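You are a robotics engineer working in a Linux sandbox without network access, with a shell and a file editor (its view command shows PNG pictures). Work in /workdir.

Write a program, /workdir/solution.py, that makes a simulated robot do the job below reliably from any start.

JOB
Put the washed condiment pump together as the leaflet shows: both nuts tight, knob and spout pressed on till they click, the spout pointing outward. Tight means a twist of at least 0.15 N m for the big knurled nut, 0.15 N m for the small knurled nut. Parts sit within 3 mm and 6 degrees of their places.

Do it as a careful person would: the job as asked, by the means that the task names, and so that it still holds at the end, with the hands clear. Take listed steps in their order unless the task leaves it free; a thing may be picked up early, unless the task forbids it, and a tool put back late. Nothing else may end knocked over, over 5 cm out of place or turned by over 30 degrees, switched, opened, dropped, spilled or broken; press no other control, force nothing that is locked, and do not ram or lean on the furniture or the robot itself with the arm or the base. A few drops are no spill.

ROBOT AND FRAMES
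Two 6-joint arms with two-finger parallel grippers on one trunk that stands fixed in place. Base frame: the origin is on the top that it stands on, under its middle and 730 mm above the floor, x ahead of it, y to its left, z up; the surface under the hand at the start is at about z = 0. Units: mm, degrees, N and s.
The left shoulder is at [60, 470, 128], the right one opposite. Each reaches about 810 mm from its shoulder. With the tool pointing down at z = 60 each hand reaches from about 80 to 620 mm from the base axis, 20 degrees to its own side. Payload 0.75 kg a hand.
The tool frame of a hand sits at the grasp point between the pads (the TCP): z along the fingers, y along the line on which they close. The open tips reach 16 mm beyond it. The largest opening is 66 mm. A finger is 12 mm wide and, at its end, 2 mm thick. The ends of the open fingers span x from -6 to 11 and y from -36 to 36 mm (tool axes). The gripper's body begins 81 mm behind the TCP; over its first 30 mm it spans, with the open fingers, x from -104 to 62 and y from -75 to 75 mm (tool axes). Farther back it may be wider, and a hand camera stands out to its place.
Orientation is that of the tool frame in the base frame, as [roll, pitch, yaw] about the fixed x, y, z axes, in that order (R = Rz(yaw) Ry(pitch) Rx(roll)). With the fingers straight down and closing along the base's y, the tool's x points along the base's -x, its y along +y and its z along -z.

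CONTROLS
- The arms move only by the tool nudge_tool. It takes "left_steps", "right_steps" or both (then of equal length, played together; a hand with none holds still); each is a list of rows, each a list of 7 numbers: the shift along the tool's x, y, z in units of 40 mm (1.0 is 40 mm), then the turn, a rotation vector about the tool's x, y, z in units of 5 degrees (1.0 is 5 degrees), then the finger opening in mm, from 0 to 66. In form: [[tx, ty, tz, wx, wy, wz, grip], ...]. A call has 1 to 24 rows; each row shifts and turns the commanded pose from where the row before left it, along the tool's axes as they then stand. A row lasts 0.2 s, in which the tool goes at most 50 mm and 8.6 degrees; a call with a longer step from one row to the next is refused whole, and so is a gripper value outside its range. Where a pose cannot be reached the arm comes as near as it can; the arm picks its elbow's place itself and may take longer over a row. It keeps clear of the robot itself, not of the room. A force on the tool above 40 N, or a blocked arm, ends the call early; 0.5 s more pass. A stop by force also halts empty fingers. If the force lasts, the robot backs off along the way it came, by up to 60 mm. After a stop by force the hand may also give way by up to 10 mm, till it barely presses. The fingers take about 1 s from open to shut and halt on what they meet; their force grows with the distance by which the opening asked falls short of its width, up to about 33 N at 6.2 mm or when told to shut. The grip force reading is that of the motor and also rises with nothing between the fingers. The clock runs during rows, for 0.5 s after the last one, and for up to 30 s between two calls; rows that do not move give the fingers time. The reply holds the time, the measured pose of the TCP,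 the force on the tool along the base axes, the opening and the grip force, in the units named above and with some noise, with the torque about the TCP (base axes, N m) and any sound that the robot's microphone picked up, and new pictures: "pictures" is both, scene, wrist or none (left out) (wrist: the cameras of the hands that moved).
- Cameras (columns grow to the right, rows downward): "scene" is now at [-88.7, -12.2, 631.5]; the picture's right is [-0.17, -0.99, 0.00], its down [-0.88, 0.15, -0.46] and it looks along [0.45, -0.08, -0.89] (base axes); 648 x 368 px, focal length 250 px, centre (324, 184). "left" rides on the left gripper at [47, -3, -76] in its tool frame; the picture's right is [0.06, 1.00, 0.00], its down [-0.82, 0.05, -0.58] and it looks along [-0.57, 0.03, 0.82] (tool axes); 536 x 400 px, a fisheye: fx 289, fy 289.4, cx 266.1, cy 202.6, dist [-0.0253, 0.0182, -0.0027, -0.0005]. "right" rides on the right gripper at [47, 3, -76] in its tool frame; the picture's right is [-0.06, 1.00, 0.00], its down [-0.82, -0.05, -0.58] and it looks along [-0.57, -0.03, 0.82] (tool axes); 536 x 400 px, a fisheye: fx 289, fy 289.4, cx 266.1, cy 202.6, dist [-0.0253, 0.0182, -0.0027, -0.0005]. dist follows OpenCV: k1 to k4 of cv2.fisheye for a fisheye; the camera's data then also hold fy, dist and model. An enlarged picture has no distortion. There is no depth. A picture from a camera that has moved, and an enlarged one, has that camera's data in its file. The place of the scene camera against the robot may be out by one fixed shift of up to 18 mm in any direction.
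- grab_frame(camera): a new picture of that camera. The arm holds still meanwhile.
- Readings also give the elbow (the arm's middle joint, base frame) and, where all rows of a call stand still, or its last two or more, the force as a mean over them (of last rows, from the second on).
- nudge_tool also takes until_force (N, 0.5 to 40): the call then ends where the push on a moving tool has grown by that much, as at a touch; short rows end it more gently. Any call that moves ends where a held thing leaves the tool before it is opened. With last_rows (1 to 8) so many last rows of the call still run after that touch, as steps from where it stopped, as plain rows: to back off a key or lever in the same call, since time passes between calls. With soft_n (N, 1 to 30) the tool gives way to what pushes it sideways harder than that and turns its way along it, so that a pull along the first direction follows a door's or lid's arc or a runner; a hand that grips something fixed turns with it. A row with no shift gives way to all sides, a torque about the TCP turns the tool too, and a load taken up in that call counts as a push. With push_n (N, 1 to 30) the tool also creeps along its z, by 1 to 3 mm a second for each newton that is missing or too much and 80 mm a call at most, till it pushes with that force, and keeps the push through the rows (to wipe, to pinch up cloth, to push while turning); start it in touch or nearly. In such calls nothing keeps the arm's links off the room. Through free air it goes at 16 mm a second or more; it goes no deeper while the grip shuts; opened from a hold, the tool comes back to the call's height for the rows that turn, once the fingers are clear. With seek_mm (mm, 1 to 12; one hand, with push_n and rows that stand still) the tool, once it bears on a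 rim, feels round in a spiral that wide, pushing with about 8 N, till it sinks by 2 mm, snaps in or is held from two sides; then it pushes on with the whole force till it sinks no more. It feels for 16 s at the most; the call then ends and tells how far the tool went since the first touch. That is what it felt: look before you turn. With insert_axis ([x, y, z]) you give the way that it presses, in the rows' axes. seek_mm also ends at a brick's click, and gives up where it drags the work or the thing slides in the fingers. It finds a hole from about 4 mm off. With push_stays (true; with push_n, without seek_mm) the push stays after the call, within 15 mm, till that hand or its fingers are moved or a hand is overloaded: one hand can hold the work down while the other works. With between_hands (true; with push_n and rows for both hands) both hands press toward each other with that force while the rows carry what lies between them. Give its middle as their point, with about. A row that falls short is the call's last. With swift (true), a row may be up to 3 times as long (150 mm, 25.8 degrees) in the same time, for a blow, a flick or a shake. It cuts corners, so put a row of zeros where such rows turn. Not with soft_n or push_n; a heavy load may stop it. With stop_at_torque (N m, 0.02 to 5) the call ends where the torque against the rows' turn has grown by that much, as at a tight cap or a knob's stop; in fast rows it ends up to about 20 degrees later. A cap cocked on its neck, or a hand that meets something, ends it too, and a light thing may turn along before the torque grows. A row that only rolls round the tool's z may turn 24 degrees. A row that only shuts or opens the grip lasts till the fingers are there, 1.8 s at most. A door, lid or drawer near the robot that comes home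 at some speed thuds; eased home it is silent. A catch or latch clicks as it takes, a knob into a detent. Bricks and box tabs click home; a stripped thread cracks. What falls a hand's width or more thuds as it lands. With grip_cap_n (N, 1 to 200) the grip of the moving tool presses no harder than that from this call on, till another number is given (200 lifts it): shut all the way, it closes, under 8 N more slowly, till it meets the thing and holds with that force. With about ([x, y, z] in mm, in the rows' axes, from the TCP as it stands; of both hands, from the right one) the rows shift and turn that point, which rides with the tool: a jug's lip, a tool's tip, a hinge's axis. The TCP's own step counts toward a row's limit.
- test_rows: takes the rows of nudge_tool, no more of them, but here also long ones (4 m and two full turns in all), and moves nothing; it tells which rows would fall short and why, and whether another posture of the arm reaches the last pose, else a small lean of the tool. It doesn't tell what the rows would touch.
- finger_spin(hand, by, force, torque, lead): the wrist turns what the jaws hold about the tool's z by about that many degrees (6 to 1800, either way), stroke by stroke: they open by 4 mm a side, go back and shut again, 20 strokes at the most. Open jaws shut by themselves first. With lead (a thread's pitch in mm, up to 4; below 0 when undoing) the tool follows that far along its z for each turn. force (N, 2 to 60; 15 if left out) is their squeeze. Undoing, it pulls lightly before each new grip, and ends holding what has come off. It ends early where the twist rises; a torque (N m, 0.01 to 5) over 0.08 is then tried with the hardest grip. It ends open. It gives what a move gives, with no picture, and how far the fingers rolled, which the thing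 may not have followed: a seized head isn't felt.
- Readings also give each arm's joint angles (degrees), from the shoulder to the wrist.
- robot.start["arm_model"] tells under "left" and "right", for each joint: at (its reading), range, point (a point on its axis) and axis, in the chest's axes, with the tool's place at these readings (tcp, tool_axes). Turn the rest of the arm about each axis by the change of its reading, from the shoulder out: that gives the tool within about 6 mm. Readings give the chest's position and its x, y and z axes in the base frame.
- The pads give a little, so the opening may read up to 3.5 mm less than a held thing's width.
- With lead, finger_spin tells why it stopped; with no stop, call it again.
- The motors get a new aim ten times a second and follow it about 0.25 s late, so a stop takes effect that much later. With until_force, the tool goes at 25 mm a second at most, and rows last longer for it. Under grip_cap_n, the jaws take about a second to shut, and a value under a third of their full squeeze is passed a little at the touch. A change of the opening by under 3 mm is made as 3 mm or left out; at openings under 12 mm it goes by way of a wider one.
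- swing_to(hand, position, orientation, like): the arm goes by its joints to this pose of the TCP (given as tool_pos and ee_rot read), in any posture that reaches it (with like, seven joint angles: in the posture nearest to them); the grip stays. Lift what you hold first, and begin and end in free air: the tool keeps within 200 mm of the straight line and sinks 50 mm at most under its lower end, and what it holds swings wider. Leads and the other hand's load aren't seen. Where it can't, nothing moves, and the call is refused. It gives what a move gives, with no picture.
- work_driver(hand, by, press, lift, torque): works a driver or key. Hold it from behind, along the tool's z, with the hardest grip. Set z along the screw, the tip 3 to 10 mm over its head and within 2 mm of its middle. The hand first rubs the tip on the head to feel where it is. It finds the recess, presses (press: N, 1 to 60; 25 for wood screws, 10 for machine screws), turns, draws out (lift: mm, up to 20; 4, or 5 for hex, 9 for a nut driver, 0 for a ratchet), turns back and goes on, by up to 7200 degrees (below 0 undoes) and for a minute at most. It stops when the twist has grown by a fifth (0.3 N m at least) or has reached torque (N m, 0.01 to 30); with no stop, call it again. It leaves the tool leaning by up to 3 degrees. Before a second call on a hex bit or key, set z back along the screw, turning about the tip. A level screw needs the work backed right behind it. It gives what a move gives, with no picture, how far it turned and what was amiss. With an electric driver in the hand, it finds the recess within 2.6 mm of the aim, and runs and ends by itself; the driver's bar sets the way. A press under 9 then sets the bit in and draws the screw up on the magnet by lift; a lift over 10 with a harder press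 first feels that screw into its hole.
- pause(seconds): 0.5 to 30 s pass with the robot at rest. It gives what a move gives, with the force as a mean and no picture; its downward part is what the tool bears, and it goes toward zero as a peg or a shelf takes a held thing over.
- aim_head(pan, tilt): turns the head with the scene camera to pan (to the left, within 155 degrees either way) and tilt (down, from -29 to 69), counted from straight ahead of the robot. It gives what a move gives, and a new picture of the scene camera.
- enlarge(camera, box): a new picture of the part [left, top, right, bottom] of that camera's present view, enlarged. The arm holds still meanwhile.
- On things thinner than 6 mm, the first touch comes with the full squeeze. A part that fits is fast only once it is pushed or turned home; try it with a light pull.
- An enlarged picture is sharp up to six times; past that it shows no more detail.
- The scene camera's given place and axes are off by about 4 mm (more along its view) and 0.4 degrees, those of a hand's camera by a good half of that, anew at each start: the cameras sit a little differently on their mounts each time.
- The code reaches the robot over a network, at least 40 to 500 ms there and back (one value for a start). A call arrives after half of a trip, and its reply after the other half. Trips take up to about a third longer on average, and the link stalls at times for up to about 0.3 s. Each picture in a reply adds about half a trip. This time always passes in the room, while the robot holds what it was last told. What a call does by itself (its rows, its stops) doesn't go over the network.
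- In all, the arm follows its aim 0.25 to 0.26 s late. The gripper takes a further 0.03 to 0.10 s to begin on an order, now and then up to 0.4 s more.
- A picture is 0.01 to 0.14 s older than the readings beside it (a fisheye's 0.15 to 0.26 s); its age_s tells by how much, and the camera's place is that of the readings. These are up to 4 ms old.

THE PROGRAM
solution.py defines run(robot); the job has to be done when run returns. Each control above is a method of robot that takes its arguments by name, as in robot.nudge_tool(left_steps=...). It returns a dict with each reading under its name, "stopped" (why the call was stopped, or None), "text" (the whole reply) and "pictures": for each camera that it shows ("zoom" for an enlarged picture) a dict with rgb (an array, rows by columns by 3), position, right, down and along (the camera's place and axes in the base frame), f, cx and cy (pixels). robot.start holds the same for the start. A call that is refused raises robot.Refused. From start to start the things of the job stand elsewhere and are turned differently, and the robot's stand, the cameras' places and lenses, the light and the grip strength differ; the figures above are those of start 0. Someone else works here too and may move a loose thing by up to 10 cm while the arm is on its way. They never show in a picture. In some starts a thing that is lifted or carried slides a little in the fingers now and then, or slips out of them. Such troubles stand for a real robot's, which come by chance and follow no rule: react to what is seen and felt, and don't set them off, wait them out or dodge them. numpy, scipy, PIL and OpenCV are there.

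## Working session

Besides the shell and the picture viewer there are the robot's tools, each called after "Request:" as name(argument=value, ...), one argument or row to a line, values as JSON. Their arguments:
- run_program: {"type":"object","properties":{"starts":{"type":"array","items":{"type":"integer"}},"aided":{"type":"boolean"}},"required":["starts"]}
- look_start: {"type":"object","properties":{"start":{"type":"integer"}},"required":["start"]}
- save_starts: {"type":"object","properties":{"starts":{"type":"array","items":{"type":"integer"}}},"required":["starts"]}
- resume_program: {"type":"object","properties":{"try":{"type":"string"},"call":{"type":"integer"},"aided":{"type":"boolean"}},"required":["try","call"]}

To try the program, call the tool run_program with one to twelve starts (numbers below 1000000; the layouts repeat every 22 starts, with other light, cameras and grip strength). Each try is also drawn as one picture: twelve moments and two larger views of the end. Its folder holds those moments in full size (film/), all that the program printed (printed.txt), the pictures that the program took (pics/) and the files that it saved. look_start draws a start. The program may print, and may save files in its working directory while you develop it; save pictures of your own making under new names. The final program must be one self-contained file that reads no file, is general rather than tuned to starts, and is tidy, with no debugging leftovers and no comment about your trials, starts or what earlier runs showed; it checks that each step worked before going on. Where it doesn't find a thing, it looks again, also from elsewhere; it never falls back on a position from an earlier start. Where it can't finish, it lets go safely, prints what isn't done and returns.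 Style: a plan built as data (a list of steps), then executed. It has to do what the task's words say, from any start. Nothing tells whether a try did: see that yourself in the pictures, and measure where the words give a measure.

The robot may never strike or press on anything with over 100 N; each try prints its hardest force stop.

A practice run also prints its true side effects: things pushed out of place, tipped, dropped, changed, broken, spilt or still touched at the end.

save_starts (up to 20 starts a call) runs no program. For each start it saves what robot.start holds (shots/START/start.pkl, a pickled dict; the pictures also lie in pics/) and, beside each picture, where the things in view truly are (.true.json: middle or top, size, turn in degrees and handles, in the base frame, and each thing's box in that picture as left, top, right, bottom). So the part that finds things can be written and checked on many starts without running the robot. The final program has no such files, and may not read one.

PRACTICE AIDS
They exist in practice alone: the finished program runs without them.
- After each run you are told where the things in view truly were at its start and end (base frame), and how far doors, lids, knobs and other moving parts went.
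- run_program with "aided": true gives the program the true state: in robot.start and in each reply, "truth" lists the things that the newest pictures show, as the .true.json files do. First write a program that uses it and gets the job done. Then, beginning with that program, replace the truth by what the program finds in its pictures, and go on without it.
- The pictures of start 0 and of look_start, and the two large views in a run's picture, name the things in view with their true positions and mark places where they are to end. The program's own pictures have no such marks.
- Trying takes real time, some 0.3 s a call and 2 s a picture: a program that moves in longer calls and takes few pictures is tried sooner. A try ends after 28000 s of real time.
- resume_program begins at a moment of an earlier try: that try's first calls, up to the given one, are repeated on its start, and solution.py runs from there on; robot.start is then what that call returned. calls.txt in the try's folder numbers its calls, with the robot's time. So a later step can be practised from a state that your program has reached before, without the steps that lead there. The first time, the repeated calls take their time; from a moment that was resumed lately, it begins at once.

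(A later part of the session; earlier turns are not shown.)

```bash
cd /workdir; cat src/75_eyes* src/20_shapes*
```

```text
# ---------------------------------------------------------------------------
# Keeping the bench up to date by what the cameras show.
# ---------------------------------------------------------------------------

FAINT, SURE, PLAIN = 0.3, 0.5, 0.7
SIDE_ON = 0.45


def level(T):
    """The pose stood upright on the table."""
    return frame(T[:3, 3] * (1, 1, 0), turn(Z * bearing(T[:3, 0])))


def carried(old, new):
    """The motion from one pose of a part to another, less the spin where that is of no account."""
    if old.name in UNSYMMETRIC:
        return new.T @ inverse(old.T)
    return shifted(about(old.middle, turn_onto(old.axis, new.axis)), new.middle - old.middle)


def along_axes(R, shifts, turns):
    """A doubt with these scatters along and round the axes of R."""
    both = block_diag(R, R)
    return both @ spread(*shifts, *turns) @ both.T


def refit(thing, view, pivot, doubt, hiders, anew=False):
    """The thing where the view shows it, and how well it shows. Where it shows poorly, the doubt is
    widened. A spring has to be tried in several spins."""
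    spring, trials = thing.name == "spring", []
    loose = np.r_[0 * Z, thing.axis] * (10 if spring else 0)
    for factor, handicap in ((1, 0), (9, 0.08)):
        for spin in range(0, 360, 40) if spring and (anew or handicap) else (0,):
            spun = thing.moved(about(thing.middle, turn(thing.axis * spin)))
            found = sight([spun], view, pivot, factor * doubt + thing.doubt + np.outer(loose, loose), hiders)
            seen = spun.moved(found.move)
            trials.append((seen, view.agreement([seen], hiders), handicap))
        seen, score, _ = max(trials, key=lambda trial: trial[1] - trial[2])
        if score > SURE + 0.1:
            break
    seen.doubt = thing.doubt / 3
    return seen, score


def merit(trial):
    thing, score = trial
    return score - oddity(thing) / 3


class Eyes:
    """Takes the pictures and notes on the bench what they show. head is the scene camera's true pose."""

    def __init__(self, link, bench):
        self.link, self.bench, self.head = link, bench, None

    @staticmethod
    def hiders(arm):
        return [arm.fingers] + ([] if arm.held is None else [arm.load])

    def overview(self):
        """The scene camera's picture of the bench: whole, and enlarged."""
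        picture = self.link("aim_head", pan=-8, tilt=62)["pictures"]["scene"]
        view = View(picture, self.head)
        if self.head is None:
            locate_camera(view)
            self.head = view.T
        return view, View(mosaic(self.link, picture), self.head)

    def survey(self):
        """Finds all that the scene camera shows, the large and plain things first. Returns the search."""
        whole, enlarged = self.overview()
        search = Search(whole, self.bench, UPRIGHTS + STAND)
        search.heed_table()
        search.find([KINDS[name] for name in LEAFLETS], 0.22)
        search = Search(enlarged, self.bench, UPRIGHTS + STAND)
        for names, sure in ((BOARDS, 0.35), (PARTS[:1], 0.35), (PARTS[1:9], 0.6), (PARTS[1:], 0.35)):
            search.find([KINDS[name] for name in self.bench.lost(names)], sure)
        return search

    def proposals(self, view, hiders, names):
        """Where a view may show the named things, wherever they were thought to be."""
        search = Search(view, self.bench.without(names), hiders + UPRIGHTS + STAND)
        return [thing for name in names for thing in search.proposals(self.bench.kind(name))]

    def rivals(self, arm, view, names):
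        """The same for a hand's picture, each with a close look: the things, and how well they show."""
        return [self.close_look(arm, thing, 2.0) for thing in self.proposals(view, self.hiders(arm), names)]

    def review(self, arm, view, wanted=(), sure=SURE):
        """Looks for the wanted things, and for any loose part that does not show where it should."""
        bench, names = self.bench, list(wanted)
        for thing in bench.others(*wanted, *bench.fitted, *BOARDS, *LEAFLETS):
            before = self.hiders(arm) + UPRIGHTS + bench.others(thing.name, *BOARDS)
            in_sight = len(view.outline([thing], before)[0]) / view.scale(thing.middle) > thing.radius
            if thing.name in bench.doubted or (in_sight and view.best_shift([thing], 5, before)[1] < FAINT):
                names.append(thing.name)
        for thing, score in sorted(self.rivals(arm, view, names), key=merit, reverse=True) if names else ():
            if score > sure and thing.name in names and not bench.without(names).collides(thing):
                bench.put(thing)
                names.remove(thing.name)

    def take_bearings(self, arm):
        """Sets the arm's idea of its pose right by all that is known on the bench. Returns the picture."""
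        view = arm.view()
        arm.calibrate(view, self.bench.others("spring", *self.bench.doubted), self.hiders(arm))
        return view

    def close_look(self, arm, thing, mm):
        """A loose part as it shows within a few times mm of where it is put, and how well."""
        tilt = 0.3 if abs(thing.axis[2]) > 0.9995 else 2 * mm
        doubt = spread(mm, mm, 0.6 + 0.1 * tilt, tilt, tilt, 1.5 * mm)
        hiders = self.hiders(arm) + self.bench.without([thing.name, *self.bench.doubted]).others()
        seen, score = refit(thing, arm.view(thing.beads()), thing.middle, doubt, hiders, mm > 1)
        return seen, score - self.bench.suspicion(seen)

    def see(self, arm, name, mm, whole=None, sure=FAINT + 0.08):
        """Finds a loose part again. If it shows poorly or lies oddly, the whole picture is searched
        for a better match."""
        thing = self.bench.things[name]
        trials = [self.close_look(arm, thing, mm)]
        if whole and (trials[0][1] < PLAIN or oddity(trials[0][0]) > 0.02):
            rivals = self.rivals(arm, whole, [name])
            trials += [(rival, score - 0.12 * (norm(rival.middle - thing.middle) > 20)) for rival, score in rivals]
        seen, score = max(trials, key=merit)
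        if score < sure:
            self.bench.doubted.add(name)
            raise Setback(f"the {name} is not where it was")
        self.bench.put(seen)
        return seen

    def see_load(self, arm, view=None, fresh=False):
        """Finds how a part sits in the fingers: it may have slid up or down, or swung round the pads.
        A spring's coils match in many poses, so these are combed finely."""
        load, tool, hiders = arm.load, arm.tool, [arm.fingers] + self.bench.pump
        doubt = along_axes(tool[:3, :3], (0.3, 1 if fresh else 0.3, 0.3), (1, 2, 1)) + spread(0, 0, 1.5, 0, 0, 0)
        pivot, view, spring = apply(tool, PINCH), view or arm.view(load.beads()), load.name == "spring"

        def slipped(slide, swing):
            return load.moved(shifted(about(pivot, turn(tool[:3, 1] * swing)), -slide * Z))

        def moved(slide, swing):
            handicap = (0.06 * bool(slide or swing) + 0.007 * (abs(slide) + abs(swing))) / (3 if spring else 1)
            return *refit(slipped(slide, swing), view, pivot, doubt, hiders), handicap

        trials = [moved(0, 0)]
        if trials[0][1] < PLAIN:
            ways = itertools.product((0, 3.5, 7), (0, -9, 9, -20, 20))
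            if spring:
                ways = itertools.product(range(-3, 12), range(-24, 25))
                ways = sorted(ways, key=lambda way: -view.agreement([slipped(*way)], hiders))[:3]
            trials += [moved(*way) for way in ways if any(way)]
        seen, score, _ = max(trials, key=lambda trial: trial[1] - trial[2])
        if score >= SURE - 0.08 * spring:
            arm.held = seen.moved(inverse(tool))
        elif fresh or trials[0][1] < FAINT:
            raise Setback(f"the {load.name} has shifted in the fingers")

    def see_touching(self, arm, view, lead, height):
        """The same for a part whose point lead is known to bear on a rim at this height. That tells
        how far off it is, unless it is seen from the side."""
        load = arm.load
        point = apply(load.T, lead)
        ray = unit(point - view.eye)
        if ray[2] > -SIDE_ON or abs(height - point[2]) > 2.5:
            return
        load = load.at(shifted(load.T, ray * (height - point[2]) / ray[2]))
        doubt = spread(1, 1, 0.1, 0, 0, 0) + along_axes(arm.tool[:3, :3], 0 * Z, (0.3, 0.5, 0.3))
        seen, score = refit(load, view, apply(load.T, lead), doubt, [arm.fingers] + self.bench.pump)
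        if score >= SURE:
            arm.held = seen.moved(inverse(arm.tool))

    def see_pump(self, arm, mm=1.0):
        """Finds the pump again, by all in it but the plunger, which may lean. Returns the picture,
        which also shows the arm's load."""
        bench, hiders = self.bench, self.hiders(arm)
        body = bench.things["body"]
        view = arm.view(np.concatenate([thing.beads() for thing in bench.pump + hiders[1:]]))
        back = level(body.T) @ inverse(body.T)
        things = [thing.moved(back) for thing in bench.pump if thing.name != "plunger"]
        hiders += [thing for thing in bench.pump if thing.name == "plunger"]
        posts = apply(level(body.T), [BARREL + 100 * Z, RISER + 100 * Z])
        pivot = min(posts, key=lambda post: norm(post - arm.tool[:3, 3]))

        def within(mm, yaw):
            spun, doubt = about(pivot, turn(Z * yaw)), spread(mm, mm, 0.5, 0.2, 0.2, 0.7 * mm)
            found = sight([thing.moved(spun) for thing in things], view, pivot, doubt, hiders)
            return found._replace(move=found.move @ spun)

        found = within(mm, 0)
        if found.share < 0.58:
            wider = max((within(3 * mm, yaw) for yaw in range(-9, 10, 3)), key=lambda other: other.share)
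            found = wider if wider.share > found.share + 0.08 else found
        if found.share >= 0.35:
            bench.move_pump(found.move @ back)
        elif found.count > 100:
            bench.doubted.add("body")
            raise Setback("the pump is not where it was")
        if found.share >= 0.5 and "cover plate" in bench.fitted:
            self.see_plate(arm, view)
        return view

    def see_plate(self, arm, view):
        """Finds where the cover plate lies, within the play of its holes."""
        self.see_fitted(arm, view, "cover plate", spread(0.2, 0.2, 0.01, 0.01, 0.01, 0.4))
        plate, middle = self.bench.things["cover plate"], self.bench.in_pump(85 * Z)
        play = norm(apply(plate.T, [BARREL, RISER]) - apply(middle, [BARREL, RISER]), axis=1).max()
        self.bench.put(plate.at(between(middle, plate.T, 1 / max(play, 1))))

    def shows_down_bore(self, view, name):
        """Whether a sunken part shows from above: the outlet ball by its colour, the spring by its
        rings along the barrel's smooth wall, the inlet ball by its outline."""
        thing, barrel, around = self.bench.things[name], self.bench.in_pump(BARREL), spokes(24)[0]
        if name == "outlet ball":
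            red, green, _ = view.sample(view.project(thing.middle + 4 * around)).mean(0)
            return red > 1.7 * green
        if name == "spring":
            wall = np.array([view.project(apply(barrel, 15.3 * around + z * Z)) for z in range(30, 76, 3)])
            shades = np.log(view.sample(wall).mean(2) + 10)
            return np.median(np.abs(np.diff(shades, axis=0)).sum(0)) > 0.8
        lid = Thing("lid", [Slab(oblong(200, 200), 106, 107, holes=[(0, 0, 15.3)])], barrel)
        return refit(thing, view, thing.middle, spread(2.5, 2.5, 2.5, 0.1, 0.1, 0.1), [lid])[1] > SURE

    def see_fitted(self, arm, view, name, doubt):
        """Finds how a part stands in the pump. Tells whether it shows."""
        thing, hiders = self.bench.things[name], self.hiders(arm) + self.bench.others(name)
        spins = [thing.at(thing.T @ frame(R=turn(Z * yaw))) for yaw in (range(-60, 61, 2) if name == "spout" else (0,))]
        spins.sort(key=lambda spun: -view.agreement([spun], hiders, 3))
        trials = (refit(spun, view, spun.T[:3, 3], doubt, hiders) for spun in spins[:5])
        seen, score = max(trials, key=lambda trial: trial[1])
        if score >= SURE:
            self.bench.things[name] = seen
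        return score >= SURE
# ---------------------------------------------------------------------------
# Shapes. Each tells which of its edges an eye sees and which points it hides.
# ---------------------------------------------------------------------------

SKIN = 0.2


@functools.lru_cache(maxsize=None)
def spokes(count):
    a = np.arange(count) * 2 * np.pi / count
    c, s, o = np.cos(a), np.sin(a), np.zeros(count)
    return np.c_[c, s, o], np.c_[-s, c, o]


def circle(radius, step):
    """Directions outward and along a circle, about a step apart on it."""
    return spokes(int(min(max(2 * np.pi * radius / step, 10), 120)))


def segment(a, b, step):
    count = min(max(round(norm(b - a) / step), 1), 60)
    share = (np.arange(count)[:, None] + 0.5) / count
    return a + share * (b - a), np.tile(unit(b - a), (count, 1))


def joined(pieces):
    if not pieces:
        return np.zeros((0, 3)), np.zeros((0, 3))
    return tuple(np.concatenate(column) for column in zip(*pieces))


def clipped(normals, offsets, points, eye):
    """The stretch of each line of sight that lies inside a set of half-spaces."""
    height = points @ normals.T - offsets
    climb = (eye - points) @ normals.T
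    climb = np.where(np.abs(climb) < 1e-9, 1e-9, climb)
    t = -height / climb
    return np.where(climb < 0, t, 0).max(1, initial=0), np.where(climb > 0, t, 1).min(1, initial=1)


class Lathe:
    """A convex turned solid. profile: (radius, height) from the foot up; rings:
    (radius, height, facing) of further circles on its top (1), foot (-1) or side (0)."""

    def __init__(self, profile, rings=(), place=None, rims=(True, True)):
        self.profile = np.array(profile, float)
        self.rings, self.rims = rings, rims
        self.place = np.eye(4) if place is None else place
        self.back = inverse(self.place)
        d = np.diff(self.profile, axis=0)
        self.faces = np.vstack([(0, -1), unit(np.c_[d[:, 1], -d[:, 0]]), (0, 1)])
        self.radius = self.profile[:, 0].max()
        self.low, self.high = self.profile[0, 1], self.profile[-1, 1]

    def edges(self, eye, step):
        eye = apply(self.back, eye)
        pieces = []
        last = len(self.profile) - 1
        for i, (r, z) in enumerate(self.profile):
            if (i == 0 and not self.rims[0]) or (i == last and not self.rims[1]):
                continue
            out, along = circle(r, step)
            pair = self.faces[i:i + 2]
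            front = np.outer(out @ eye - r, pair[:, 0]) + (eye[2] - z) * pair[:, 1] > 0
            sharp = pair[0] @ pair[1] < 0.8
            seen = front.any(1) if sharp else front[:, 0] != front[:, 1]
            pieces.append(((out * r + z * Z)[seen], along[seen]))
        for (r0, z0), (r1, z1), (nr, nz) in zip(self.profile, self.profile[1:], self.faces[1:]):
            cosine = (r0 - nz * (eye[2] - z0) / max(nr, 1e-6)) / max(np.hypot(*eye[:2]), 1e-6)
            if abs(cosine) < 1 and np.hypot(r1 - r0, z1 - z0) > 0.4 * step:
                for side in (1, -1):
                    out = heading(bearing(eye) + side * np.degrees(np.arccos(cosine)))
                    pieces.append(segment(out * r0 + z0 * Z, out * r1 + z1 * Z, step))
        for r, z, facing in self.rings:
            out, along = circle(r, step)
            seen = np.full(len(out), (eye[2] - z) * facing > 0) if facing else out @ eye > r
            pieces.append(((out * r + z * Z)[seen], along[seen]))
        points, tangents = joined(pieces)
        return apply(self.place, points), tangents @ self.place[:3, :3].T

    def hides(self, points, eye, grow=0.0):
        points, eye = apply(self.back, points), apply(self.back, eye)
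        grow -= SKIN
        t0, t1 = clipped(np.array([Z, -Z]), vec(self.high + grow, grow - self.low), points, eye)
        p, d = points[:, :2], (eye - points)[:, :2]
        a = np.maximum((d * d).sum(1), 1e-9)
        b = (p * d).sum(1)
        disc = b * b - a * ((p * p).sum(1) - (self.radius + grow) ** 2)
        root = np.sqrt(np.maximum(disc, 0))
        return (disc > 0) & (np.maximum(t0, (-b - root) / a) < np.minimum(t1, (-b + root) / a))

    def beads(self):
        """Points that stand for the solid's surface in clearance tests."""
        heights = np.linspace(self.low, self.high, int((self.high - self.low) / 7) + 2)
        ring = circle(self.radius, 7)[0] * self.radius
        lids = [ring * share + z * Z for z in (self.low, self.high) for share in (0.5,) if self.radius > 10]
        return apply(self.place, np.concatenate([ring + z * Z for z in heights] + lids))


def drum(radius, low, high, **more):
    return Lathe([(radius, low), (radius, high)], **more)


def pipe(a, b, radius, **more):
    a, b = np.array(a, float), np.array(b, float)
    return drum(radius, 0, norm(b - a), place=frame(a, turn_onto(Z, b - a)), **more)


class Ball:
    def __init__(self, radius):
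        self.radius, self.centre = radius, radius * Z

    def edges(self, eye, step):
        d = eye - self.centre
        sine = self.radius / norm(d)
        out, along = circle(self.radius, step)
        R = turn_onto(Z, d)
        return self.centre + self.radius * (out * np.sqrt(1 - sine ** 2) + sine * Z) @ R.T, along @ R.T

    def hides(self, points, eye, grow=0.0):
        d = unit(eye - points)
        ahead = np.clip(((self.centre - points) * d).sum(1), 0, norm(eye - points, axis=1))
        return norm(points + ahead[:, None] * d - self.centre, axis=1) < self.radius + grow - SKIN

    def beads(self):
        rings = [unit(circle(self.radius, 7)[0] + slope * Z) for slope in (-1, 0, 1)]
        return np.vstack([*rings, Z, -Z]) * self.radius + self.centre


class Slab:
    """An upright prism on a convex outline (anticlockwise); holes: (x, y, radius)."""

    def __init__(self, outline, low, high, holes=()):
        self.corners = np.c_[np.array(outline, float), np.zeros(len(outline))]
        self.ends = np.roll(self.corners, -1, axis=0)
        self.sides = unit(np.cross(self.ends - self.corners, Z))
        self.low, self.high, self.holes = low, high, holes
        self.normals = np.vstack([self.sides, Z, -Z])
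        self.offsets = np.r_[(self.sides * self.corners).sum(1), high, -low]

    def edges(self, eye, step):
        pieces = []
        front = self.normals @ eye > self.offsets
        for z, face in ((self.high, front[-2]), (self.low, front[-1])):
            for a, b, side in zip(self.corners, self.ends, front):
                if face or side:
                    pieces.append(segment(a + z * Z, b + z * Z, step))
            for x, y, r in self.holes:
                out, along = circle(r, step)
                rim = out * r + (x, y, z)
                seen = ~self.hides(rim, eye)
                pieces.append((rim[seen], along[seen]))
        return joined(pieces)

    def hides(self, points, eye, grow=0.0):
        t0, t1 = clipped(self.normals, self.offsets + grow - SKIN, points, eye)
        hidden = t0 < t1
        for x, y, r in self.holes:
            off = [norm((points + t[:, None] * (eye - points))[:, :2] - (x, y), axis=1) for t in (t0, t1)]
            hidden &= np.maximum(*off) > r - grow + SKIN
        return hidden

    def covers(self, points, margin=0.0):
        """Whether points lie over or under the outline."""
        return (points @ self.sides.T < self.offsets[:-2] + margin).all(-1)

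    def beads(self):
        rim = np.concatenate([segment(a, b, 7)[0] for a, b in zip(self.corners, self.ends)])
        grid = np.array(list(itertools.product(*map(np.arange, rim.min(0)[:2], rim.max(0)[:2], (9, 9)), [0])))
        inner = grid[self.covers(grid, -3)]
        for x, y, r in self.holes:
            inner = inner[norm(inner - (x, y, 0), axis=1) > r]
        return np.concatenate([inner + self.high * Z, rim + self.high * Z, rim + self.low * Z])


class Hull:
    """The convex hull of some corners."""

    def __init__(self, corners):
        self.corners = np.array(corners, float)
        hull = ConvexHull(self.corners)
        self.normals, self.offsets = hull.equations[:, :3], -hull.equations[:, 3]
        self.creases = [(i, j, np.intersect1d(hull.simplices[i], hull.simplices[j]))
                        for i, beside in enumerate(hull.neighbors) for j in beside if i < j]

    def edges(self, eye, step):
        front = self.normals @ eye > self.offsets
        return joined([segment(*self.corners[ends], step) for i, j, ends in self.creases if front[i] != front[j]])

    def hides(self, points, eye, grow=0.0):
        t0, t1 = clipped(self.normals, self.offsets + grow - SKIN, points, eye)
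        return t0 < t1

    def beads(self):
        return self.corners


def block(*spans):
    return Hull(list(itertools.product(*spans)))


class Coil:
    """A round wire wound through the given heights, so many of them to a turn."""

    def __init__(self, radius, wire, heights, per_turn):
        self.wire, self.heights = wire, heights
        self.turns = np.arange(len(heights)) / per_turn
        self.path = np.c_[radius * np.cos(2 * np.pi * self.turns), radius * np.sin(2 * np.pi * self.turns), heights]
        self.along = unit(np.gradient(self.path, axis=0))
        self.envelope = drum(radius + wire, heights[0] - wire, heights[-1] + wire)

    def edges(self, eye, step):
        stride = max(1, int(step / 1.5))
        path, along = (np.tile(values[::stride], (2, 1)) for values in (self.path, self.along))
        way = eye - path
        points = path + self.wire * unit(np.cross(along, way)) * np.repeat((1, -1), len(path) // 2)[:, None]
        ahead = -2 * (path * way)[:, :2].sum(1) / np.maximum((way[:, :2] ** 2).sum(1), 1e-9)
        crossing = points + ahead[:, None] * way
        turns = (np.arctan2(crossing[:, 1], crossing[:, 0]) / (2 * np.pi) % 1)[:, None] + np.arange(self.turns[-1])
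        gap = np.abs(np.interp(turns, self.turns, self.heights) - crossing[:, 2:]).min(1)
        seen = (ahead < 0) | (gap * norm(unit(way)[:, :2], axis=1) > self.wire)
        return points[seen], along[seen]

    def hides(self, points, eye, grow=0.0):
        return self.envelope.hides(points, eye, grow)

    def beads(self):
        return self.envelope.beads()


def oblong(length, width, corner=0.0):
    outline = []
    for quarter, (sx, sy) in enumerate(((1, 1), (-1, 1), (-1, -1), (1, -1))):
        centre = vec(sx * (length / 2 - corner), sy * (width / 2 - corner))
        for a in np.linspace(0, 90, 6) if corner else (0,):
            outline.append(centre + corner * heading(90 * quarter + a)[:2])
    return outline


class Thing:
    """Shapes at a pose in the base frame. doubt is the pose's covariance round its middle."""

    def __init__(self, name, shapes, T=None):
        self.name, self.shapes = name, shapes
        self.T = np.eye(4) if T is None else T
        self.doubt = np.zeros((6, 6))
        self.cloud = np.concatenate([shape.beads() for shape in shapes])
        self.centre = (self.cloud.min(0) + self.cloud.max(0)) / 2
        self.radius = norm(self.cloud - self.centre, axis=1).max()

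    @property
    def middle(self):
        return apply(self.T, self.centre)

    @property
    def axis(self):
        return self.T[:3, 2]

    def at(self, T):
        other = copy.copy(self)
        other.T = T
        return other

    def named(self, name):
        other = copy.copy(self)
        other.name = name
        return other

    def moved(self, move):
        return self.at(move @ self.T)

    def beads(self):
        return apply(self.T, self.cloud)

    def edges(self, eye, step):
        eye = apply(inverse(self.T), eye)
        pieces = [shape.edges(eye, step) for shape in self.shapes]
        points, tangents = joined(pieces)
        if len(pieces) > 1:
            owner = np.repeat(np.arange(len(pieces)), [len(piece[0]) for piece in pieces])
            hidden = np.any([shape.hides(points, eye) & (owner != i) for i, shape in enumerate(self.shapes)], axis=0)
            points, tangents = points[~hidden], tangents[~hidden]
        return apply(self.T, points), tangents @ self.T[:3, :3].T

    def hides(self, points, eye, grow=0.0):
        hidden = norm(np.cross(self.middle - eye, unit(points - eye)), axis=1) < self.radius + grow + 2
        if hidden.any():
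            back = inverse(self.T)
            points, eye = apply(back, points[hidden]), apply(back, eye if eye.ndim == 1 else eye[hidden])
            hidden[hidden] = np.any([shape.hides(points, eye, grow) for shape in self.shapes], axis=0)
        return hidden

    def contains(self, points):
        back = inverse(self.T)
        points = apply(back, points)
        return np.any([shape.hides(points, points + 0.01, -1.0) for shape in self.shapes], axis=0)
```

```bash
cd /workdir; cat dev/off.py dev/dbg.py; cat src/60_bench* | head -150; ls runs/081_start4414 | head -20; ls runs/081_start4414/pics | head
```

```text
from lib import *
import types
NCALL=[0]
_t=open('/workdir/dev/trace.py').read()
exec(_t[_t.index('def restore'):_t.index('def resume')],globals())
def offline(path):
    return restore(types.SimpleNamespace(start={}),path)
def lv(folder,k):
    d,groups,hid=pickle.load(open(f'/workdir/runs/{folder}/d{k:03d}.pkl','rb'))
    V=View.__new__(View); V.__dict__=d; V.image=d['image'].astype(np.float32)/256; V.emphasis=np.ones(V.image.shape[:2],np.float32)
    mk=lambda n,T,o=None: (jaws(o) if n=='fingers' else KINDS[n].thing).at(T)
    return V,[[mk(*t) for t in g if t[0] in KINDS] for g in groups],[mk(*t) for t in hid if t[0] in KINDS or t[0]=='fingers']
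def out(*ims): Image.fromarray(np.hstack(ims)).save('/workdir/pics/a.png')
import pickle, time, sys, os
from PIL import Image
np.set_printoptions(precision=2,suppress=True,linewidth=200)
LOG=open('log.txt','a'); T0=time.time(); NCALL=[0]; NPIC=[0]
def log(*a): print('[%d %.0fs]'%(NCALL[0],time.time()-T0),*a,file=LOG,flush=True)
_call=Link.__call__
def _logged(self,control,**k):
    r=_call(self,control,**k); NCALL[0]+=1
    if r.get('stopped'): log('STOPPED',control,r['stopped'])
    for line in r['text'].split('\n'):
        if not line.startswith(('left','right','chest','head pan','time_s')) and 'times; it has' not in line and line.strip(): log('TEXT',control,line)
    return r
Link.__call__=_logged
def snap(view,groups,tag,hiders=(),keep=True):
    im=np.clip(view.image,0,255).astype(np.uint8).copy()
    for things,color in zip(groups,[(255,0,255),(0,255,0),(255,255,0)]):
        if not things: continue
        for p in view.outline(things,[h for h in hiders if h not in things],6.0)[1]:
            cv2.circle(im,(int(p[0]*16),int(p[1]*16)),14,color,-1,cv2.LINE_AA,4)
    NPIC[0]+=1; name='d%03d_%s.jpg'%(NPIC[0],tag.replace(' ','_')); Image.fromarray(im).save(name,quality=88)
    if not keep: return name
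    d=dict(view.__dict__,fields={},emphasis=None); d['image']=np.clip(view.image*256,0,65535).astype(np.uint16)
    pickle.dump((d,[[(t.name,t.T) for t in g] for g in groups],[(t.name,t.T,getattr(t,'opening',None)) for t in hiders]),open(name[:4]+'.pkl','wb')); return name

_jaws=jaws
def jaws(o):
    t=_jaws(o); t.opening=o; return t


# ---------------------------------------------------------------------------
# What is on the bench, and how much room it leaves to a hand.
# ---------------------------------------------------------------------------

BOARD_TOP, RAIL_TOP = 8.0, 20.0


class Bench:
    """things: all that has been found, by name. fitted: the parts that are in the pump.
    doubted: things that are no longer where they were last seen. clutter: points that stand for
    whatever else is on the table."""

    def __init__(self):
        self.things = {}
        self.fitted = ["body"]
        self.doubted = set()
        self.clutter = np.zeros((0, 3))

    @property
    def pump(self):
        return [self.things[name] for name in self.fitted if name in self.things]

    def others(self, *names):
        return [thing for name, thing in self.things.items() if name not in names]

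    def lost(self, names):
        return [name for name in names if name in self.doubted or name not in self.things]

    def in_pump(self, place):
        """The pose of a part that sits at this place in the body's frame."""
        return self.things["body"].T @ frame(place)

    def kind(self, name):
        """What to look for under a name: the body comes with all that is in it."""
        if name != "body" or len(self.pump) < 2:
            return KINDS[name]
        back = inverse(self.things[name].T)
        return KINDS[name]._replace(thing=Thing(name, [thing.moved(back) for thing in self.pump]))

    def without(self, names):
        other = copy.copy(self)
        other.things = {thing.name: thing for thing in self.others(*names, *self.fitted * ("body" in names))}
        return other

    def put(self, thing):
        """Notes where a thing has been found."""
        if thing.name == "body" and self.pump:
            self.move_pump(thing.T @ inverse(self.things["body"].T))
        else:
            self.things[thing.name] = thing
        self.doubted.discard(thing.name)

    def move_pump(self, move):
        for thing in self.pump:
            self.things[thing.name] = thing.moved(move)

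    def floor(self, points, margin=0.0, rails=False):
        """The height of the table or of a board under points."""
        height = np.zeros(points.shape[:-1])
        for board in (self.things[name] for name in BOARDS if name in self.things):
            for slab in board.shapes if rails else board.shapes[:1]:
                if isinstance(slab, Slab):
                    height[slab.covers(apply(inverse(board.T), points), margin)] = slab.high
        return height

    def uneven(self, point, radius):
        """Whether a board's edge runs near a point."""
        return bool(np.ptp(self.floor(point + circle(radius, 10)[0] * radius)))

    def collides(self, thing):
        """Whether a thing would reach well into another."""
        rivals = self.others(*BOARDS) if thing.name in PARTS else self.others()
        pairs = [pair for other in rivals for pair in itertools.permutations((thing, other))]
        return any(a.contains(b.beads()).mean() > 0.08 for a, b in pairs)

    def suspicion(self, thing):
        """What is held against a find amid the clutter, where much looks like a part."""
        return 0.15 * (norm(self.clutter - thing.middle, axis=1).min(initial=np.inf) < 15)

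    def beads(self, *but):
        """Points on all that rises above the floor."""
        clouds = [self.clutter] + [thing.beads() for thing in (POLE, FOOT, ARM_BASE)]
        for thing in self.others(*but):
            cloud = thing.beads()
            clouds.append(cloud[cloud[:, 2] > BOARD_TOP + 1] if thing.name in BOARDS else cloud)
        return np.concatenate(clouds)


def distance_to(hull, points):
    return (points @ hull.normals.T - hull.offsets).max(1).min(initial=100.0)


def hand_room(T, opening, beads):
    """How far the points lie from the fingers and from the rest of the hand, beyond what each needs."""
    points = apply(inverse(T), beads)
    points = points[(np.abs(points - (-20, 0, -95)) < (130, 115, 150)).all(1)]
    points[:, 1] = np.abs(points[:, 1])
    behind = points[points[:, 2] < -40]
    return min(distance_to(jaws(opening).shapes[0], points) - 2, *(distance_to(part, behind) - 7 for part in HAND))


def floor_room(T, opening, bench):
    """The same for the floor, and for many poses at once."""
    rooms = []
    for shapes, need in ((jaws(opening).shapes, 1.5), (HAND, 7)):
        corners = np.concatenate([shape.corners for shape in shapes])
        points = corners @ np.swapaxes(T[..., :3, :3], -1, -2) + T[..., None, :3, 3]
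        rooms.append((points[..., 2] - bench.floor(points, 1.5)).min(-1) - need)
    return np.minimum(*rooms)


def forearm_room(arm, q, tree):
    elbow, wrist = arm.chain.skeleton(q + arm.errors[:6])[0][[2, 4]]
    return tree.query(np.linspace(elbow, wrist, 10))[0].min() - 45
calls.txt
d001_find.jpg
d002_find.jpg
d003_find.jpg
d004_find.jpg
d005_close_look_inlet_ball.jpg
d006_close_look_inlet_ball.jpg
d007_see_load_inlet_ball.jpg
d008_pump.jpg
d009_see_load_inlet_ball.jpg
d010_pump.jpg
d011_see_load_inlet_ball.jpg
d012.pkl
d012_pump.jpg
d013_shows_down_bore_inlet_ball.jpg
d014.pkl
d014_close_look_spring.jpg
d015_find.jpg
d016_close_look_spring.jpg
d017_close_look_spring.jpg
000_left.json
000_left.png
000_right.json
000_right.png
000_scene.json
000_scene.png
005_scene.json
005_scene.png
006_zoom.json
006_zoom.png
```

```bash
cd /workdir; cat src/30_vision*; cat dev/trace.py
```

```text
# ---------------------------------------------------------------------------
# Pictures, and fitting shapes to their edges.
# ---------------------------------------------------------------------------

Fit = namedtuple("Fit", "move share count information")


def doubled(normals):
    return np.c_[normals[:, 0] ** 2 - normals[:, 1] ** 2, 2 * normals.prod(1)].astype(np.float32)


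def steepness(image):
    """The two parts of a picture's squared slope, with its direction doubled."""
    gx, gy = (cv2.Sobel(image, cv2.CV_32F, *d, scale=1 / 8) for d in ((1, 0), (0, 1)))
    dot = functools.partial(np.einsum, "ijk,ijk->ij")
    return dot(gx, gx) - dot(gy, gy), 2 * dot(gx, gy)


def lattice(reach, stride):
    """A square grid of shifts in a picture."""
    k = np.arange(-int(reach / stride + 1), int(reach / stride + 1) + 1) * stride
    return np.dstack(np.meshgrid(k, k))


class View:
    """A picture with its lens and its camera's pose. emphasis tells how much an edge counts at each pixel."""

    def __init__(self, picture, T=None):
        self.image = cv2.GaussianBlur(picture["rgb"].astype(np.float32), (0, 0), 0.8)
        self.size = vec(*self.image.shape[1::-1])
        self.focal = vec(picture["f"], picture.get("fy", picture["f"]))
        self.centre = vec(picture["cx"], picture["cy"]) - 0.5
        self.dist = picture.get("dist")
        axes = np.c_[picture["right"], picture["down"], picture["along"]]
        self.told = frame(picture["position"], Rotation.from_matrix(axes).as_matrix())
        self.T = self.told if T is None else T
        self.emphasis = np.ones(self.image.shape[:2], np.float32)
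        self.fields = {}

    @property
    def eye(self):
        return self.T[:3, 3]

    def project(self, points):
        p = (np.atleast_2d(points) - self.eye) @ self.T[:3, :3]
        if self.dist is None:
            return p[:, :2] / np.maximum(p[:, 2:], 1e-3) * self.focal + self.centre
        r = np.maximum(norm(p[:, :2], axis=1), 1e-9)
        theta = np.arctan2(r, p[:, 2])
        bent = theta * np.polyval([*self.dist[::-1], 1], np.minimum(theta, 1.3) ** 2)
        return p[:, :2] * (bent / r)[:, None] * self.focal + self.centre

    def rays(self, pixels):
        p = (np.atleast_2d(pixels) - self.centre) / self.focal
        if self.dist is not None:
            bent = theta = np.maximum(norm(p, axis=1), 1e-9)
            for _ in range(4):
                theta = bent / np.polyval([*self.dist[::-1], 1], theta ** 2)
            p = p * (np.tan(theta) / bent)[:, None]
        return unit(np.c_[p, np.ones(len(p))]) @ self.T[:3, :3].T

    def on_level(self, pixels, z):
        d = self.rays(pixels)
        return self.eye + d * ((z - self.eye[2]) / np.minimum(d[:, 2], -1e-3))[:, None]

    def scale(self, point):
        """Pixels per mm at a point."""
        return self.focal[0] / norm(point - self.eye)

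    def inside(self, pixels, margin=3):
        return ((pixels >= margin) & (pixels <= self.size - 1 - margin)).all(1)

    def sample(self, pixels, image=None):
        grid = np.asarray(pixels if pixels.ndim > 2 else pixels[None], np.float32)
        values = cv2.remap(self.image if image is None else image, grid, None, cv2.INTER_LINEAR,
                           borderMode=cv2.BORDER_REPLICATE)
        return values if pixels.ndim > 2 else values[0]

    def outline(self, things, hiders=(), spacing=4.0):
        """Visible edge points of the things: in space, in the picture, and their normals there."""
        pieces = []
        for thing in things:
            points, tangents = thing.edges(self.eye, spacing / self.scale(thing.T[:3, 3]))
            seen = self.inside(self.project(points))
            for other in things:
                if other is not thing:
                    seen &= ~other.hides(points, self.eye)
            for other in hiders:
                seen &= ~other.hides(points, self.eye, 1.0)
            pieces.append((points[seen], tangents[seen]))
        points, tangents = joined(pieces)
        pixels = self.project(points)
        along = self.project(points + 0.1 * tangents) - pixels
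        return points, pixels, unit(along)[:, ::-1] * (1, -1)

    def contour(self, things, hiders=(), spacing=4.0):
        """The outline's pixels and normals, thinned where rims that are seen edge-on crowd together."""
        _, pixels, normals = self.outline(things, hiders, spacing)
        kept = np.unique(np.round(pixels / spacing) @ (1, self.size[0]), return_index=True)[1]
        return pixels[kept], normals[kept]

    def seek_edges(self, pixels, normals, reach):
        """For each point the way along its normal to the likeliest edge, and that edge's weight."""
        k = np.arange(-reach - 1.5, reach + 1.6, 0.5)
        line = pixels[:, None] + k[None, :, None] * normals[:, None]
        aside = (normals[:, ::-1] * (1.5, -1.5))[:, None]
        strips = [self.sample(line + s * aside) for s in (-1, 0, 1)]
        profile = sum(strips) / 3
        slope = norm(profile[:, 4:] - profile[:, :-4], axis=2) / 2
        sideways = norm(strips[2] - strips[0], axis=2)[:, 3:-3] / 3
        before, here, after = slope[:, :-2], slope[:, 1:-1], slope[:, 2:]
        strength = here / (here + 8.0) * ((here > before) & (here >= after) & (here > 2 * sideways) & (here > 2))
        strength, k = strength * self.sample(line[:, 3:-3], self.emphasis), k[3:-3]
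        best = np.argmax(strength * np.exp(-0.5 * (k / reach) ** 2), axis=1)
        pick = np.arange(len(pixels)), best
        curve = np.minimum(before[pick] - 2 * here[pick] + after[pick], -1e-6)
        return k[best] + 0.25 * (before[pick] - after[pick]) / curve, strength[pick]

    def field(self, blur):
        """Edge direction (doubled angle) times strength, spread by a blur."""
        if not self.fields:
            a, b = steepness(self.image)
            power = np.hypot(a, b) + 1e-6
            slope, half = np.sqrt(power), np.arctan2(b, a) / 2
            here = np.dstack(np.meshgrid(*(np.arange(length, dtype=np.float32) for length in self.size)))
            step = np.dstack([np.cos(half), np.sin(half)])
            crest = (slope >= self.sample(here + step, slope)) & (slope > self.sample(here - step, slope))
            weight = crest * power / (power + 36.0) * (slope > 2.5) * self.emphasis
            self.fields[0] = np.dstack([a, b]) * (weight / power)[..., None]
        if blur not in self.fields:
            wide = cv2.GaussianBlur(self.fields[0], (0, 0), blur) * (2.5 * blur)
            self.fields[blur] = wide / np.maximum(norm(wide, axis=2, keepdims=True), 1)
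        return self.fields[blur]

    def slide(self, pixels, normals, reach, blur=1.5):
        """How well an outline lies on edges for each shift within reach: (scores, shifts)."""
        spots, shifts = np.round(pixels).astype(int), lattice(reach, max(1, int(blur)))
        low, high = spots.min(0) + shifts.min(), spots.max(0) + shifts.max() + 1
        patch = np.zeros((*(high - low)[::-1], 2), np.float32)
        a, b = np.maximum(low, 0), np.minimum(high, self.size.astype(int))
        patch[a[1] - low[1]:b[1] - low[1], a[0] - low[0]:b[0] - low[0]] = self.field(blur)[a[1]:b[1], a[0]:b[0]]
        pitch = (1, patch.shape[1])
        found = patch.view(np.complex64).take(((spots - low) @ pitch)[:, None] + (shifts @ pitch).ravel())
        scores = (doubled(normals).view(np.complex64).conj().T @ found).real / len(spots)
        return scores.reshape(shifts.shape[:2]), shifts

    def agreement(self, things, hiders=(), blur=1.5):
        """How well the things' outline lies on edges, from about 0 to 1."""
        pixels, normals = self.contour(things, hiders)
        if len(pixels) < 8:
            return 0.0
        return float((self.sample(pixels, self.field(blur)) * doubled(normals)).sum(1).mean())

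    def best_shift(self, things, reach, hiders=(), blur=1.5):
        """The shift in the picture that lays the things' outline best on edges, and its score."""
        pixels, normals = self.contour(things, hiders, 5.0)
        if len(pixels) < 8:
            return np.zeros(2), 0.0
        scores, shifts = self.slide(pixels, normals, reach, blur)
        best = np.unravel_index(np.argmax(scores), scores.shape)
        return shifts[best].astype(float), float(scores[best])


def fit(things, view, pivot, doubt, start=None, hiders=(), reaches=(6, 4, 3, 2, 1.5, 1.5)):
    """The common motion of the things that lays their edges on those in the view.

    doubt is the covariance, before looking, of the shift and of the turn round the pivot. The things
    may also look a little too large or small, so their size tells only roughly how far off they are."""
    prior = block_diag(inverse(doubt), 1 / 0.15 ** 2)
    x = np.zeros(6) if start is None else np.array(start, float)
    result = Fit(motion(x, pivot), 0.0, 0, np.zeros((6, 6)))
    for reach in reaches:
        move = motion(x, pivot)
        points, pixels, normals = view.outline([thing.moved(move) for thing in things], hiders)
        if len(points) < 4:
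            return result
        slopes = np.stack([((view.project(points + 0.01 * e) - pixels) * normals).sum(1) * 100 for e in (X, Y, Z)], 1)
        outward = points - points.mean(0)
        J = np.c_[slopes, np.radians(np.cross(points - pivot - x[:3], slopes)),
                  (slopes * outward).sum(1) / np.sqrt((outward ** 2).sum(1).mean())]
        blur = np.maximum(0.25 * norm(slopes, axis=1), 1)
        gap, strength = view.seek_edges(pixels, normals, max(reach, 1.5 * np.median(blur)))
        step = np.zeros(7)
        trust = min(1.0, 60 / len(gap)) / (0.35 * blur) ** 2
        tolerance = np.maximum(0.25 * reach + 0.1, 0.5 * blur)
        for _ in range(6):
            weight = trust * strength / (1 + ((gap - J @ step) / tolerance) ** 2) ** 1.5
            total = J.T @ (J * weight[:, None]) + prior
            step = np.linalg.solve(total, J.T @ (weight * gap) - prior[:, :6] @ x)
        x = np.r_[x[:3] + step[:3], rotvec_of(turn(step[3:6]) @ turn(x[3:]))]
        share = np.mean((strength > 0) & (np.abs(gap - J @ step) < blur))
        information = (total - prior - np.outer(total[6], total[6]) / total[6, 6])[:6, :6]
        result = Fit(motion(x, pivot), float(share), len(gap), information)
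    return result


def sight(things, view, pivot, doubt, hiders=(), rolls=(0,)):
    """Like fit, but it first searches the picture as widely as the doubt asks for."""
    points, pixels, normals = view.outline(things, hiders)
    if len(points) < 8:
        return Fit(np.eye(4), 0.0, 0, np.zeros((6, 6)))

    def drift(points, motions):
        """How points move in the picture with each of some small motions."""
        moved = [view.project(apply(motion(0.01 * x, pivot), points)) for x in motions]
        return 100 * (np.stack(moved, 1) - view.project(points)[:, None])

    spot = points[np.argmin(norm(pixels - pixels.mean(0), axis=1))]
    J = drift(spot, np.eye(6))[0].T
    scatter = J @ doubt @ J.T + 0.01 * np.eye(2)
    likeliest = np.linalg.solve(scatter, J @ doubt)
    reach = min(3 * np.sqrt(np.linalg.eigvalsh(scatter)[-1]), 120)
    blur = 3 if reach > 25 else 1.5
    shifts = lattice(reach, int(blur)).reshape(-1, 2)
    odds = 0.002 * (shifts * np.linalg.solve(scatter, shifts.T).T).sum(1)
    trials = []
    for roll in rolls:
        spun = about(view.eye, turn(unit(spot - view.eye) * roll))
        if len(rolls) > 1:
            points, pixels, normals = view.outline([thing.moved(spun) for thing in things], hiders)
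        some = slice(None, None, len(points) // 300 + 1)
        found = view.sample(pixels[some, None] + shifts @ drift(points[some], likeliest), view.field(blur))
        scores = np.einsum("isk,ik->s", found, doubled(normals[some])) / len(found) - odds
        trials.append((scores.max(), motion(shifts[scores.argmax()] @ likeliest, pivot) @ spun))
    move = max(trials, key=lambda trial: trial[0])[1]
    start = np.r_[apply(move, pivot) - pivot, rotvec_of(move[:3, :3])]
    reaches = [r for r in (12, 9, 6, 4) if r < reach / 3] + [3, 2, 1.5, 1.5]
    return fit(things, view, pivot, doubt, start, hiders, reaches)
import inspect
def trace(cls,name,after):
    f=getattr(cls,name)
    def g(self,*a,**k):
        try: r=f(self,*a,**k)
        except Setback as e:
            if not hasattr(e,'logged'): e.logged=1; log('SETBACK in',name,e)
            raise
        after(self,r,*a,**k); return r
    setattr(cls,name,g)
def caller(n=2): return sys._getframe(n).f_code.co_name
_refit=refit
def refit(thing,view,pivot,doubt,hiders,anew=False):
    r=_refit(thing,view,pivot,doubt,hiders,anew); who=caller()
    if who=='moved':
        if sys._getframe(1).f_locals['slide'] or sys._getframe(1).f_locals['swing']: return r
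        who='see_load'
    if who=='<genexpr>': return r
    log(' ',who,thing.name,'%.2f'%r[1],difference(r[0].T,thing.T),r[0].middle.round(0) if who=='close_look' else '',snap(view,[[r[0]],[h for h in hiders if h.name=='fingers']],who+'_'+thing.name,hiders,r[1]<.6))
    return r
_sight=sight
def sight(things,view,pivot,doubt,hiders=(),rolls=(0,)):
    F=_sight(things,view,pivot,doubt,hiders,rolls); who=caller()
    if who=='within': PUMPS.append(F)
    if who=='calibrate':
        log('  cal %.2f'%F.share,F.count,difference(inverse(F.move)@view.T,view.T),snap(view,[[t.moved(F.move) for t in things],hiders],'cal',hiders) if F.share<.55 else '')
    return F
PUMPS=[]
_see_pump=Eyes.see_pump
def see_pump(self,arm,mm=1.0):
    PUMPS.clear(); T=self.bench.things['body'].T@frame(100*Z)
    try: view=_see_pump(self,arm,mm)
    except Setback: log('  pump LOST',['%.2f'%F.share for F in PUMPS]); raise
    best=max(F.share for F in PUMPS); hid=self.hiders(arm)
    log('  pump %.2f'%PUMPS[0].share,'(%.2f)'%best if len(PUMPS)>1 else '',PUMPS[0].count,difference(self.bench.things['body'].T@frame(100*Z),T),snap(view,[self.bench.pump,hid],'pump',hid,best<.55 or caller()=='is_down_the_bore'))
    return view
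Eyes.see_pump=see_pump
_see_fitted=Eyes.see_fitted
def see_fitted(self,arm,view,name,doubt):
    old=self.bench.things[name]; r=_see_fitted(self,arm,view,name,doubt); new=self.bench.things[name]
    if caller()!='see_plate':
        hid=self.hiders(arm)+self.bench.others(name); a=view.agreement([new],hid)
        log('  see_fitted',name,'%.2f'%a,r,difference(new.T,old.T),snap(view,[[new],[arm.fingers]],'fitted_'+name,hid,a<.6))
    return r
Eyes.see_fitted=see_fitted
_see_load=Eyes.see_load
def see_load(self,arm,*a,**k):
    old=arm.load; _see_load(self,arm,*a,**k); d=difference(arm.load.T,old.T)
    if norm(d[:3])>2 or norm(d[3:])>4: log('  LOAD MOVED',old.name,d)
Eyes.see_load=see_load
_find=Search.find
def find(self,kinds,sure):
    t=time.process_time(); r=_find(self,kinds,sure); self.explain; out=[]
    for x in r: out.append('%s%s %s tilt %.0f a%.2f'%(x.name,'',x.middle.round(0),angle_between(x.axis,Z),self.view.agreement([x],self.hiders+self.bench.others(x.name,*BOARDS))))
    log('FIND',[k.thing.name for k in kinds] if len(kinds)<4 else len(kinds),sure,'%.0fs'%(time.process_time()-t),'->','; '.join(out),snap(self.view,[r,self.bench.others(*[x.name for x in r])],'find',self.hiders,len(r)<len(kinds)<4) if len(kinds)!=8 else ''); return r
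Search.find=find
trace(Arm,'inch',lambda self,r,T,point=PAD,*a,**k: log('    inch miss',apply(self.tool,point)-apply(T,point),difference(self.tool,T)[3:],'F',self.reading('ft_force')))
trace(Arm,'glide',lambda self,r,T,*a,**k: log('    glide miss',difference(self.tool,T),'F',self.reading('ft_force')))
trace(Arm,'set_grip',lambda self,r,o,**k: log('    grip',o,self.width,self.reading('gripper_force')))
trace(Arm,'roll',lambda self,r,d,*a,**k: log('    roll %.0f'%d,r,'j6 %.1f'%self.q[5],self.reading('moment'),self.reading('ft_force')))
trace(Arm,'bear_down',lambda self,r,q,n: log('    bear',n,difference(self.tool,self.pose_at(q)),self.reading('ft_force')))
trace(Hands,'move',lambda self,r,arm,T,*a: log('go',arm.side,arm.q.round(0),'miss',difference(arm.tool,T),'lag',arm.lag))
trace(Hands,'look_in',lambda self,r,arm,entry,*k: log('OFFSET',self.offset(arm,entry),'lean %.1f'%angle_between(arm.load.axis,Z)))
trace(Hands,'withdraw',lambda self,r,arm: log('WITHDRAWN',arm.side,arm.held and arm.held.name))
trace(Hands,'set_aside',lambda self,r,arm: log('SET ASIDE'))
trace(Job,'misfit',lambda self,r,name,h: log('MISFIT',name,r,'body',self.bench.things['body'].T[:2,3],'%.1f'%bearing(self.bench.things['body'].T[:3,0])))
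def _plan(self,r,name,*a): c,d=r; log('NO PLAN',name,self.lenience) if c is NO_CHOICE else log('PLAN',name,'direct' if d else 'relay',c.arm.side,'cost %.1f'%c.cost,'open',c.opening,'tilt',-np.degrees(np.arctan2(c.grasp[2,0],-c.grasp[2,2])).round(),c.arm.postures(c.thing.T@c.grasp).round(0),c.arm.postures(c.goal@c.grasp).round(0),c.thing.middle.round(0),c.goal[:3,3].round(0))
trace(Planner,'plan',_plan)
trace(Arm,'swing',lambda self,r,T,**k: log('SWING',self.side,difference(self.read_pose,T),self.chain.pose(self.q+self.lag)[:3,3]-T[:3,3]))
trace(Arm,'may_follow',lambda self,r,p: r or log('FALLS SHORT',p[-1].round(0),'%.0f'%self.own_room(self.chain.pose(p[-1]))))
_print=print
def print(*a,**k):
    if 'file' not in k:
        log('PRINT',*a); e=sys.exc_info()[1]
        if e is not None and not isinstance(e,(Setback,Impasse)):
            import traceback; log('CRASH',traceback.format_exc())
    _print(*a,**k)
_carry=Job.carry_out
def carry_out(self,step):
    k=PLAN.index(step); save(k,self); import resource; log('STEP',k,step.words,'robot %.0f s'%self.link.now['time_s'],'cpu %.0f'%time.process_time(),'MB',resource.getrusage(0).ru_maxrss//1024)
    try: _carry(self,step)
    except (Setback,Impasse): raise
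    except Exception:
        import traceback; log('CRASH',traceback.format_exc()); raise
Job.carry_out=carry_out
trace(Job,'recover',lambda self,r,keep: save('r%d'%NCALL[0],self))

def save(tag,J):
    pk=lambda t: None if t is None else (t.name,t.T,t.doubt); H=J.hands; B=J.bench
    d=dict(arms=[{k:(pk(v) if k=='held' else v) for k,v in a.__dict__.items() if k!='link'} for a in H.arms],things=[pk(t) for t in B.others()],doubted=B.doubted,head=H.eyes.head,
           fitted=B.fitted,clutter=B.clutter,cal=[H.arms.index(a) for a in H.calibrated],n=NCALL[0],now={k:v for k,v in H.link.now.items() if k not in('pictures','truth')},snaps=(J.link.snaps,J.snaps_before))
    for a in d['arms']:
        a['chain']=a['chain'].__dict__; a['lens']=dict(a['lens'].__dict__,image=None,emphasis=None)
    pickle.dump(d,open('state_%s.pkl'%tag,'wb'))
def restore(robot,path):
    d=pickle.load(open('/workdir/runs/'+path,'rb')); NCALL[0]=d['n']
    def mk(t):
        if t is None: return None
        x=KINDS[t[0]].thing.at(frame(t[1][:3,3],Rotation.from_matrix(t[1][:3,:3]).as_matrix())); x.doubt=t[2]; return x
    link=Link(robot); link.now={**d['now'],**robot.start}; B=Bench(); B.things={t[0]:mk(t) for t in d['things']}; B.fitted=d['fitted']; B.clutter=d['clutter']; B.doubted=d['doubted']
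    H=Hands.__new__(Hands); H.link=link; H.bench=B; H.arms=[]
    for a in d['arms']:
        A=Arm.__new__(Arm); A.__dict__=dict(a,link=link); A.chain=Chain.__new__(Chain); A.chain.__dict__=a['chain']; A.lens=View.__new__(View); A.lens.__dict__=a['lens']
        A.held=mk(a['held']); H.arms.append(A)
    H.main=H.arms[0]; H.eyes=Eyes(link,B); H.eyes.head=d['head']; H.planner=Planner(H.arms,B); H.calibrated=[H.arms[i] for i in d['cal']]
    J=Job.__new__(Job); J.link=link; J.bench=B; J.hands=H; J.arm=H.main; J.eyes=H.eyes; J.planner=H.planner; link.snaps,J.snaps_before=d['snaps']
    return J
def resume(robot,folder,tag,first,last=99):
    J=restore(robot,'%s/state_%s.pkl'%(folder,tag))
    for step in PLAN[first:last+1]:
        try: J.carry_out(step)
        except Impasse as e: log('IMPASSE',e); J.give_up(); return
_proposals=Search.proposals
def proposals(self,kind):
    t=time.process_time(); r=_proposals(self,kind)
    log('PROPOSE',kind.thing.name,'%.0fs'%(time.process_time()-t),'->','; '.join('%s tilt %.0f a%.2f'%(x.middle.round(0),angle_between(x.axis,Z),self.view.agreement([x],self.hiders+self.bench.others(x.name,*BOARDS))) for x in r),snap(self.view,[r,self.bench.others()],'find',self.hiders,False)); return r
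Search.proposals=proposals
_review=Eyes.review
def review(self,arm,view,wanted=(),sure=SURE):
    old=dict(self.bench.things); _review(self,arm,view,wanted,sure)
    for n,t in self.bench.things.items():
        if old.get(n) is not t and n not in self.bench.fitted[1:]: log('REVIEW PUT',n,t.middle.round(0),'tilt %.0f'%angle_between(t.axis,Z),'was',old[n].middle.round(0) if n in old else None)
Eyes.review=review
```

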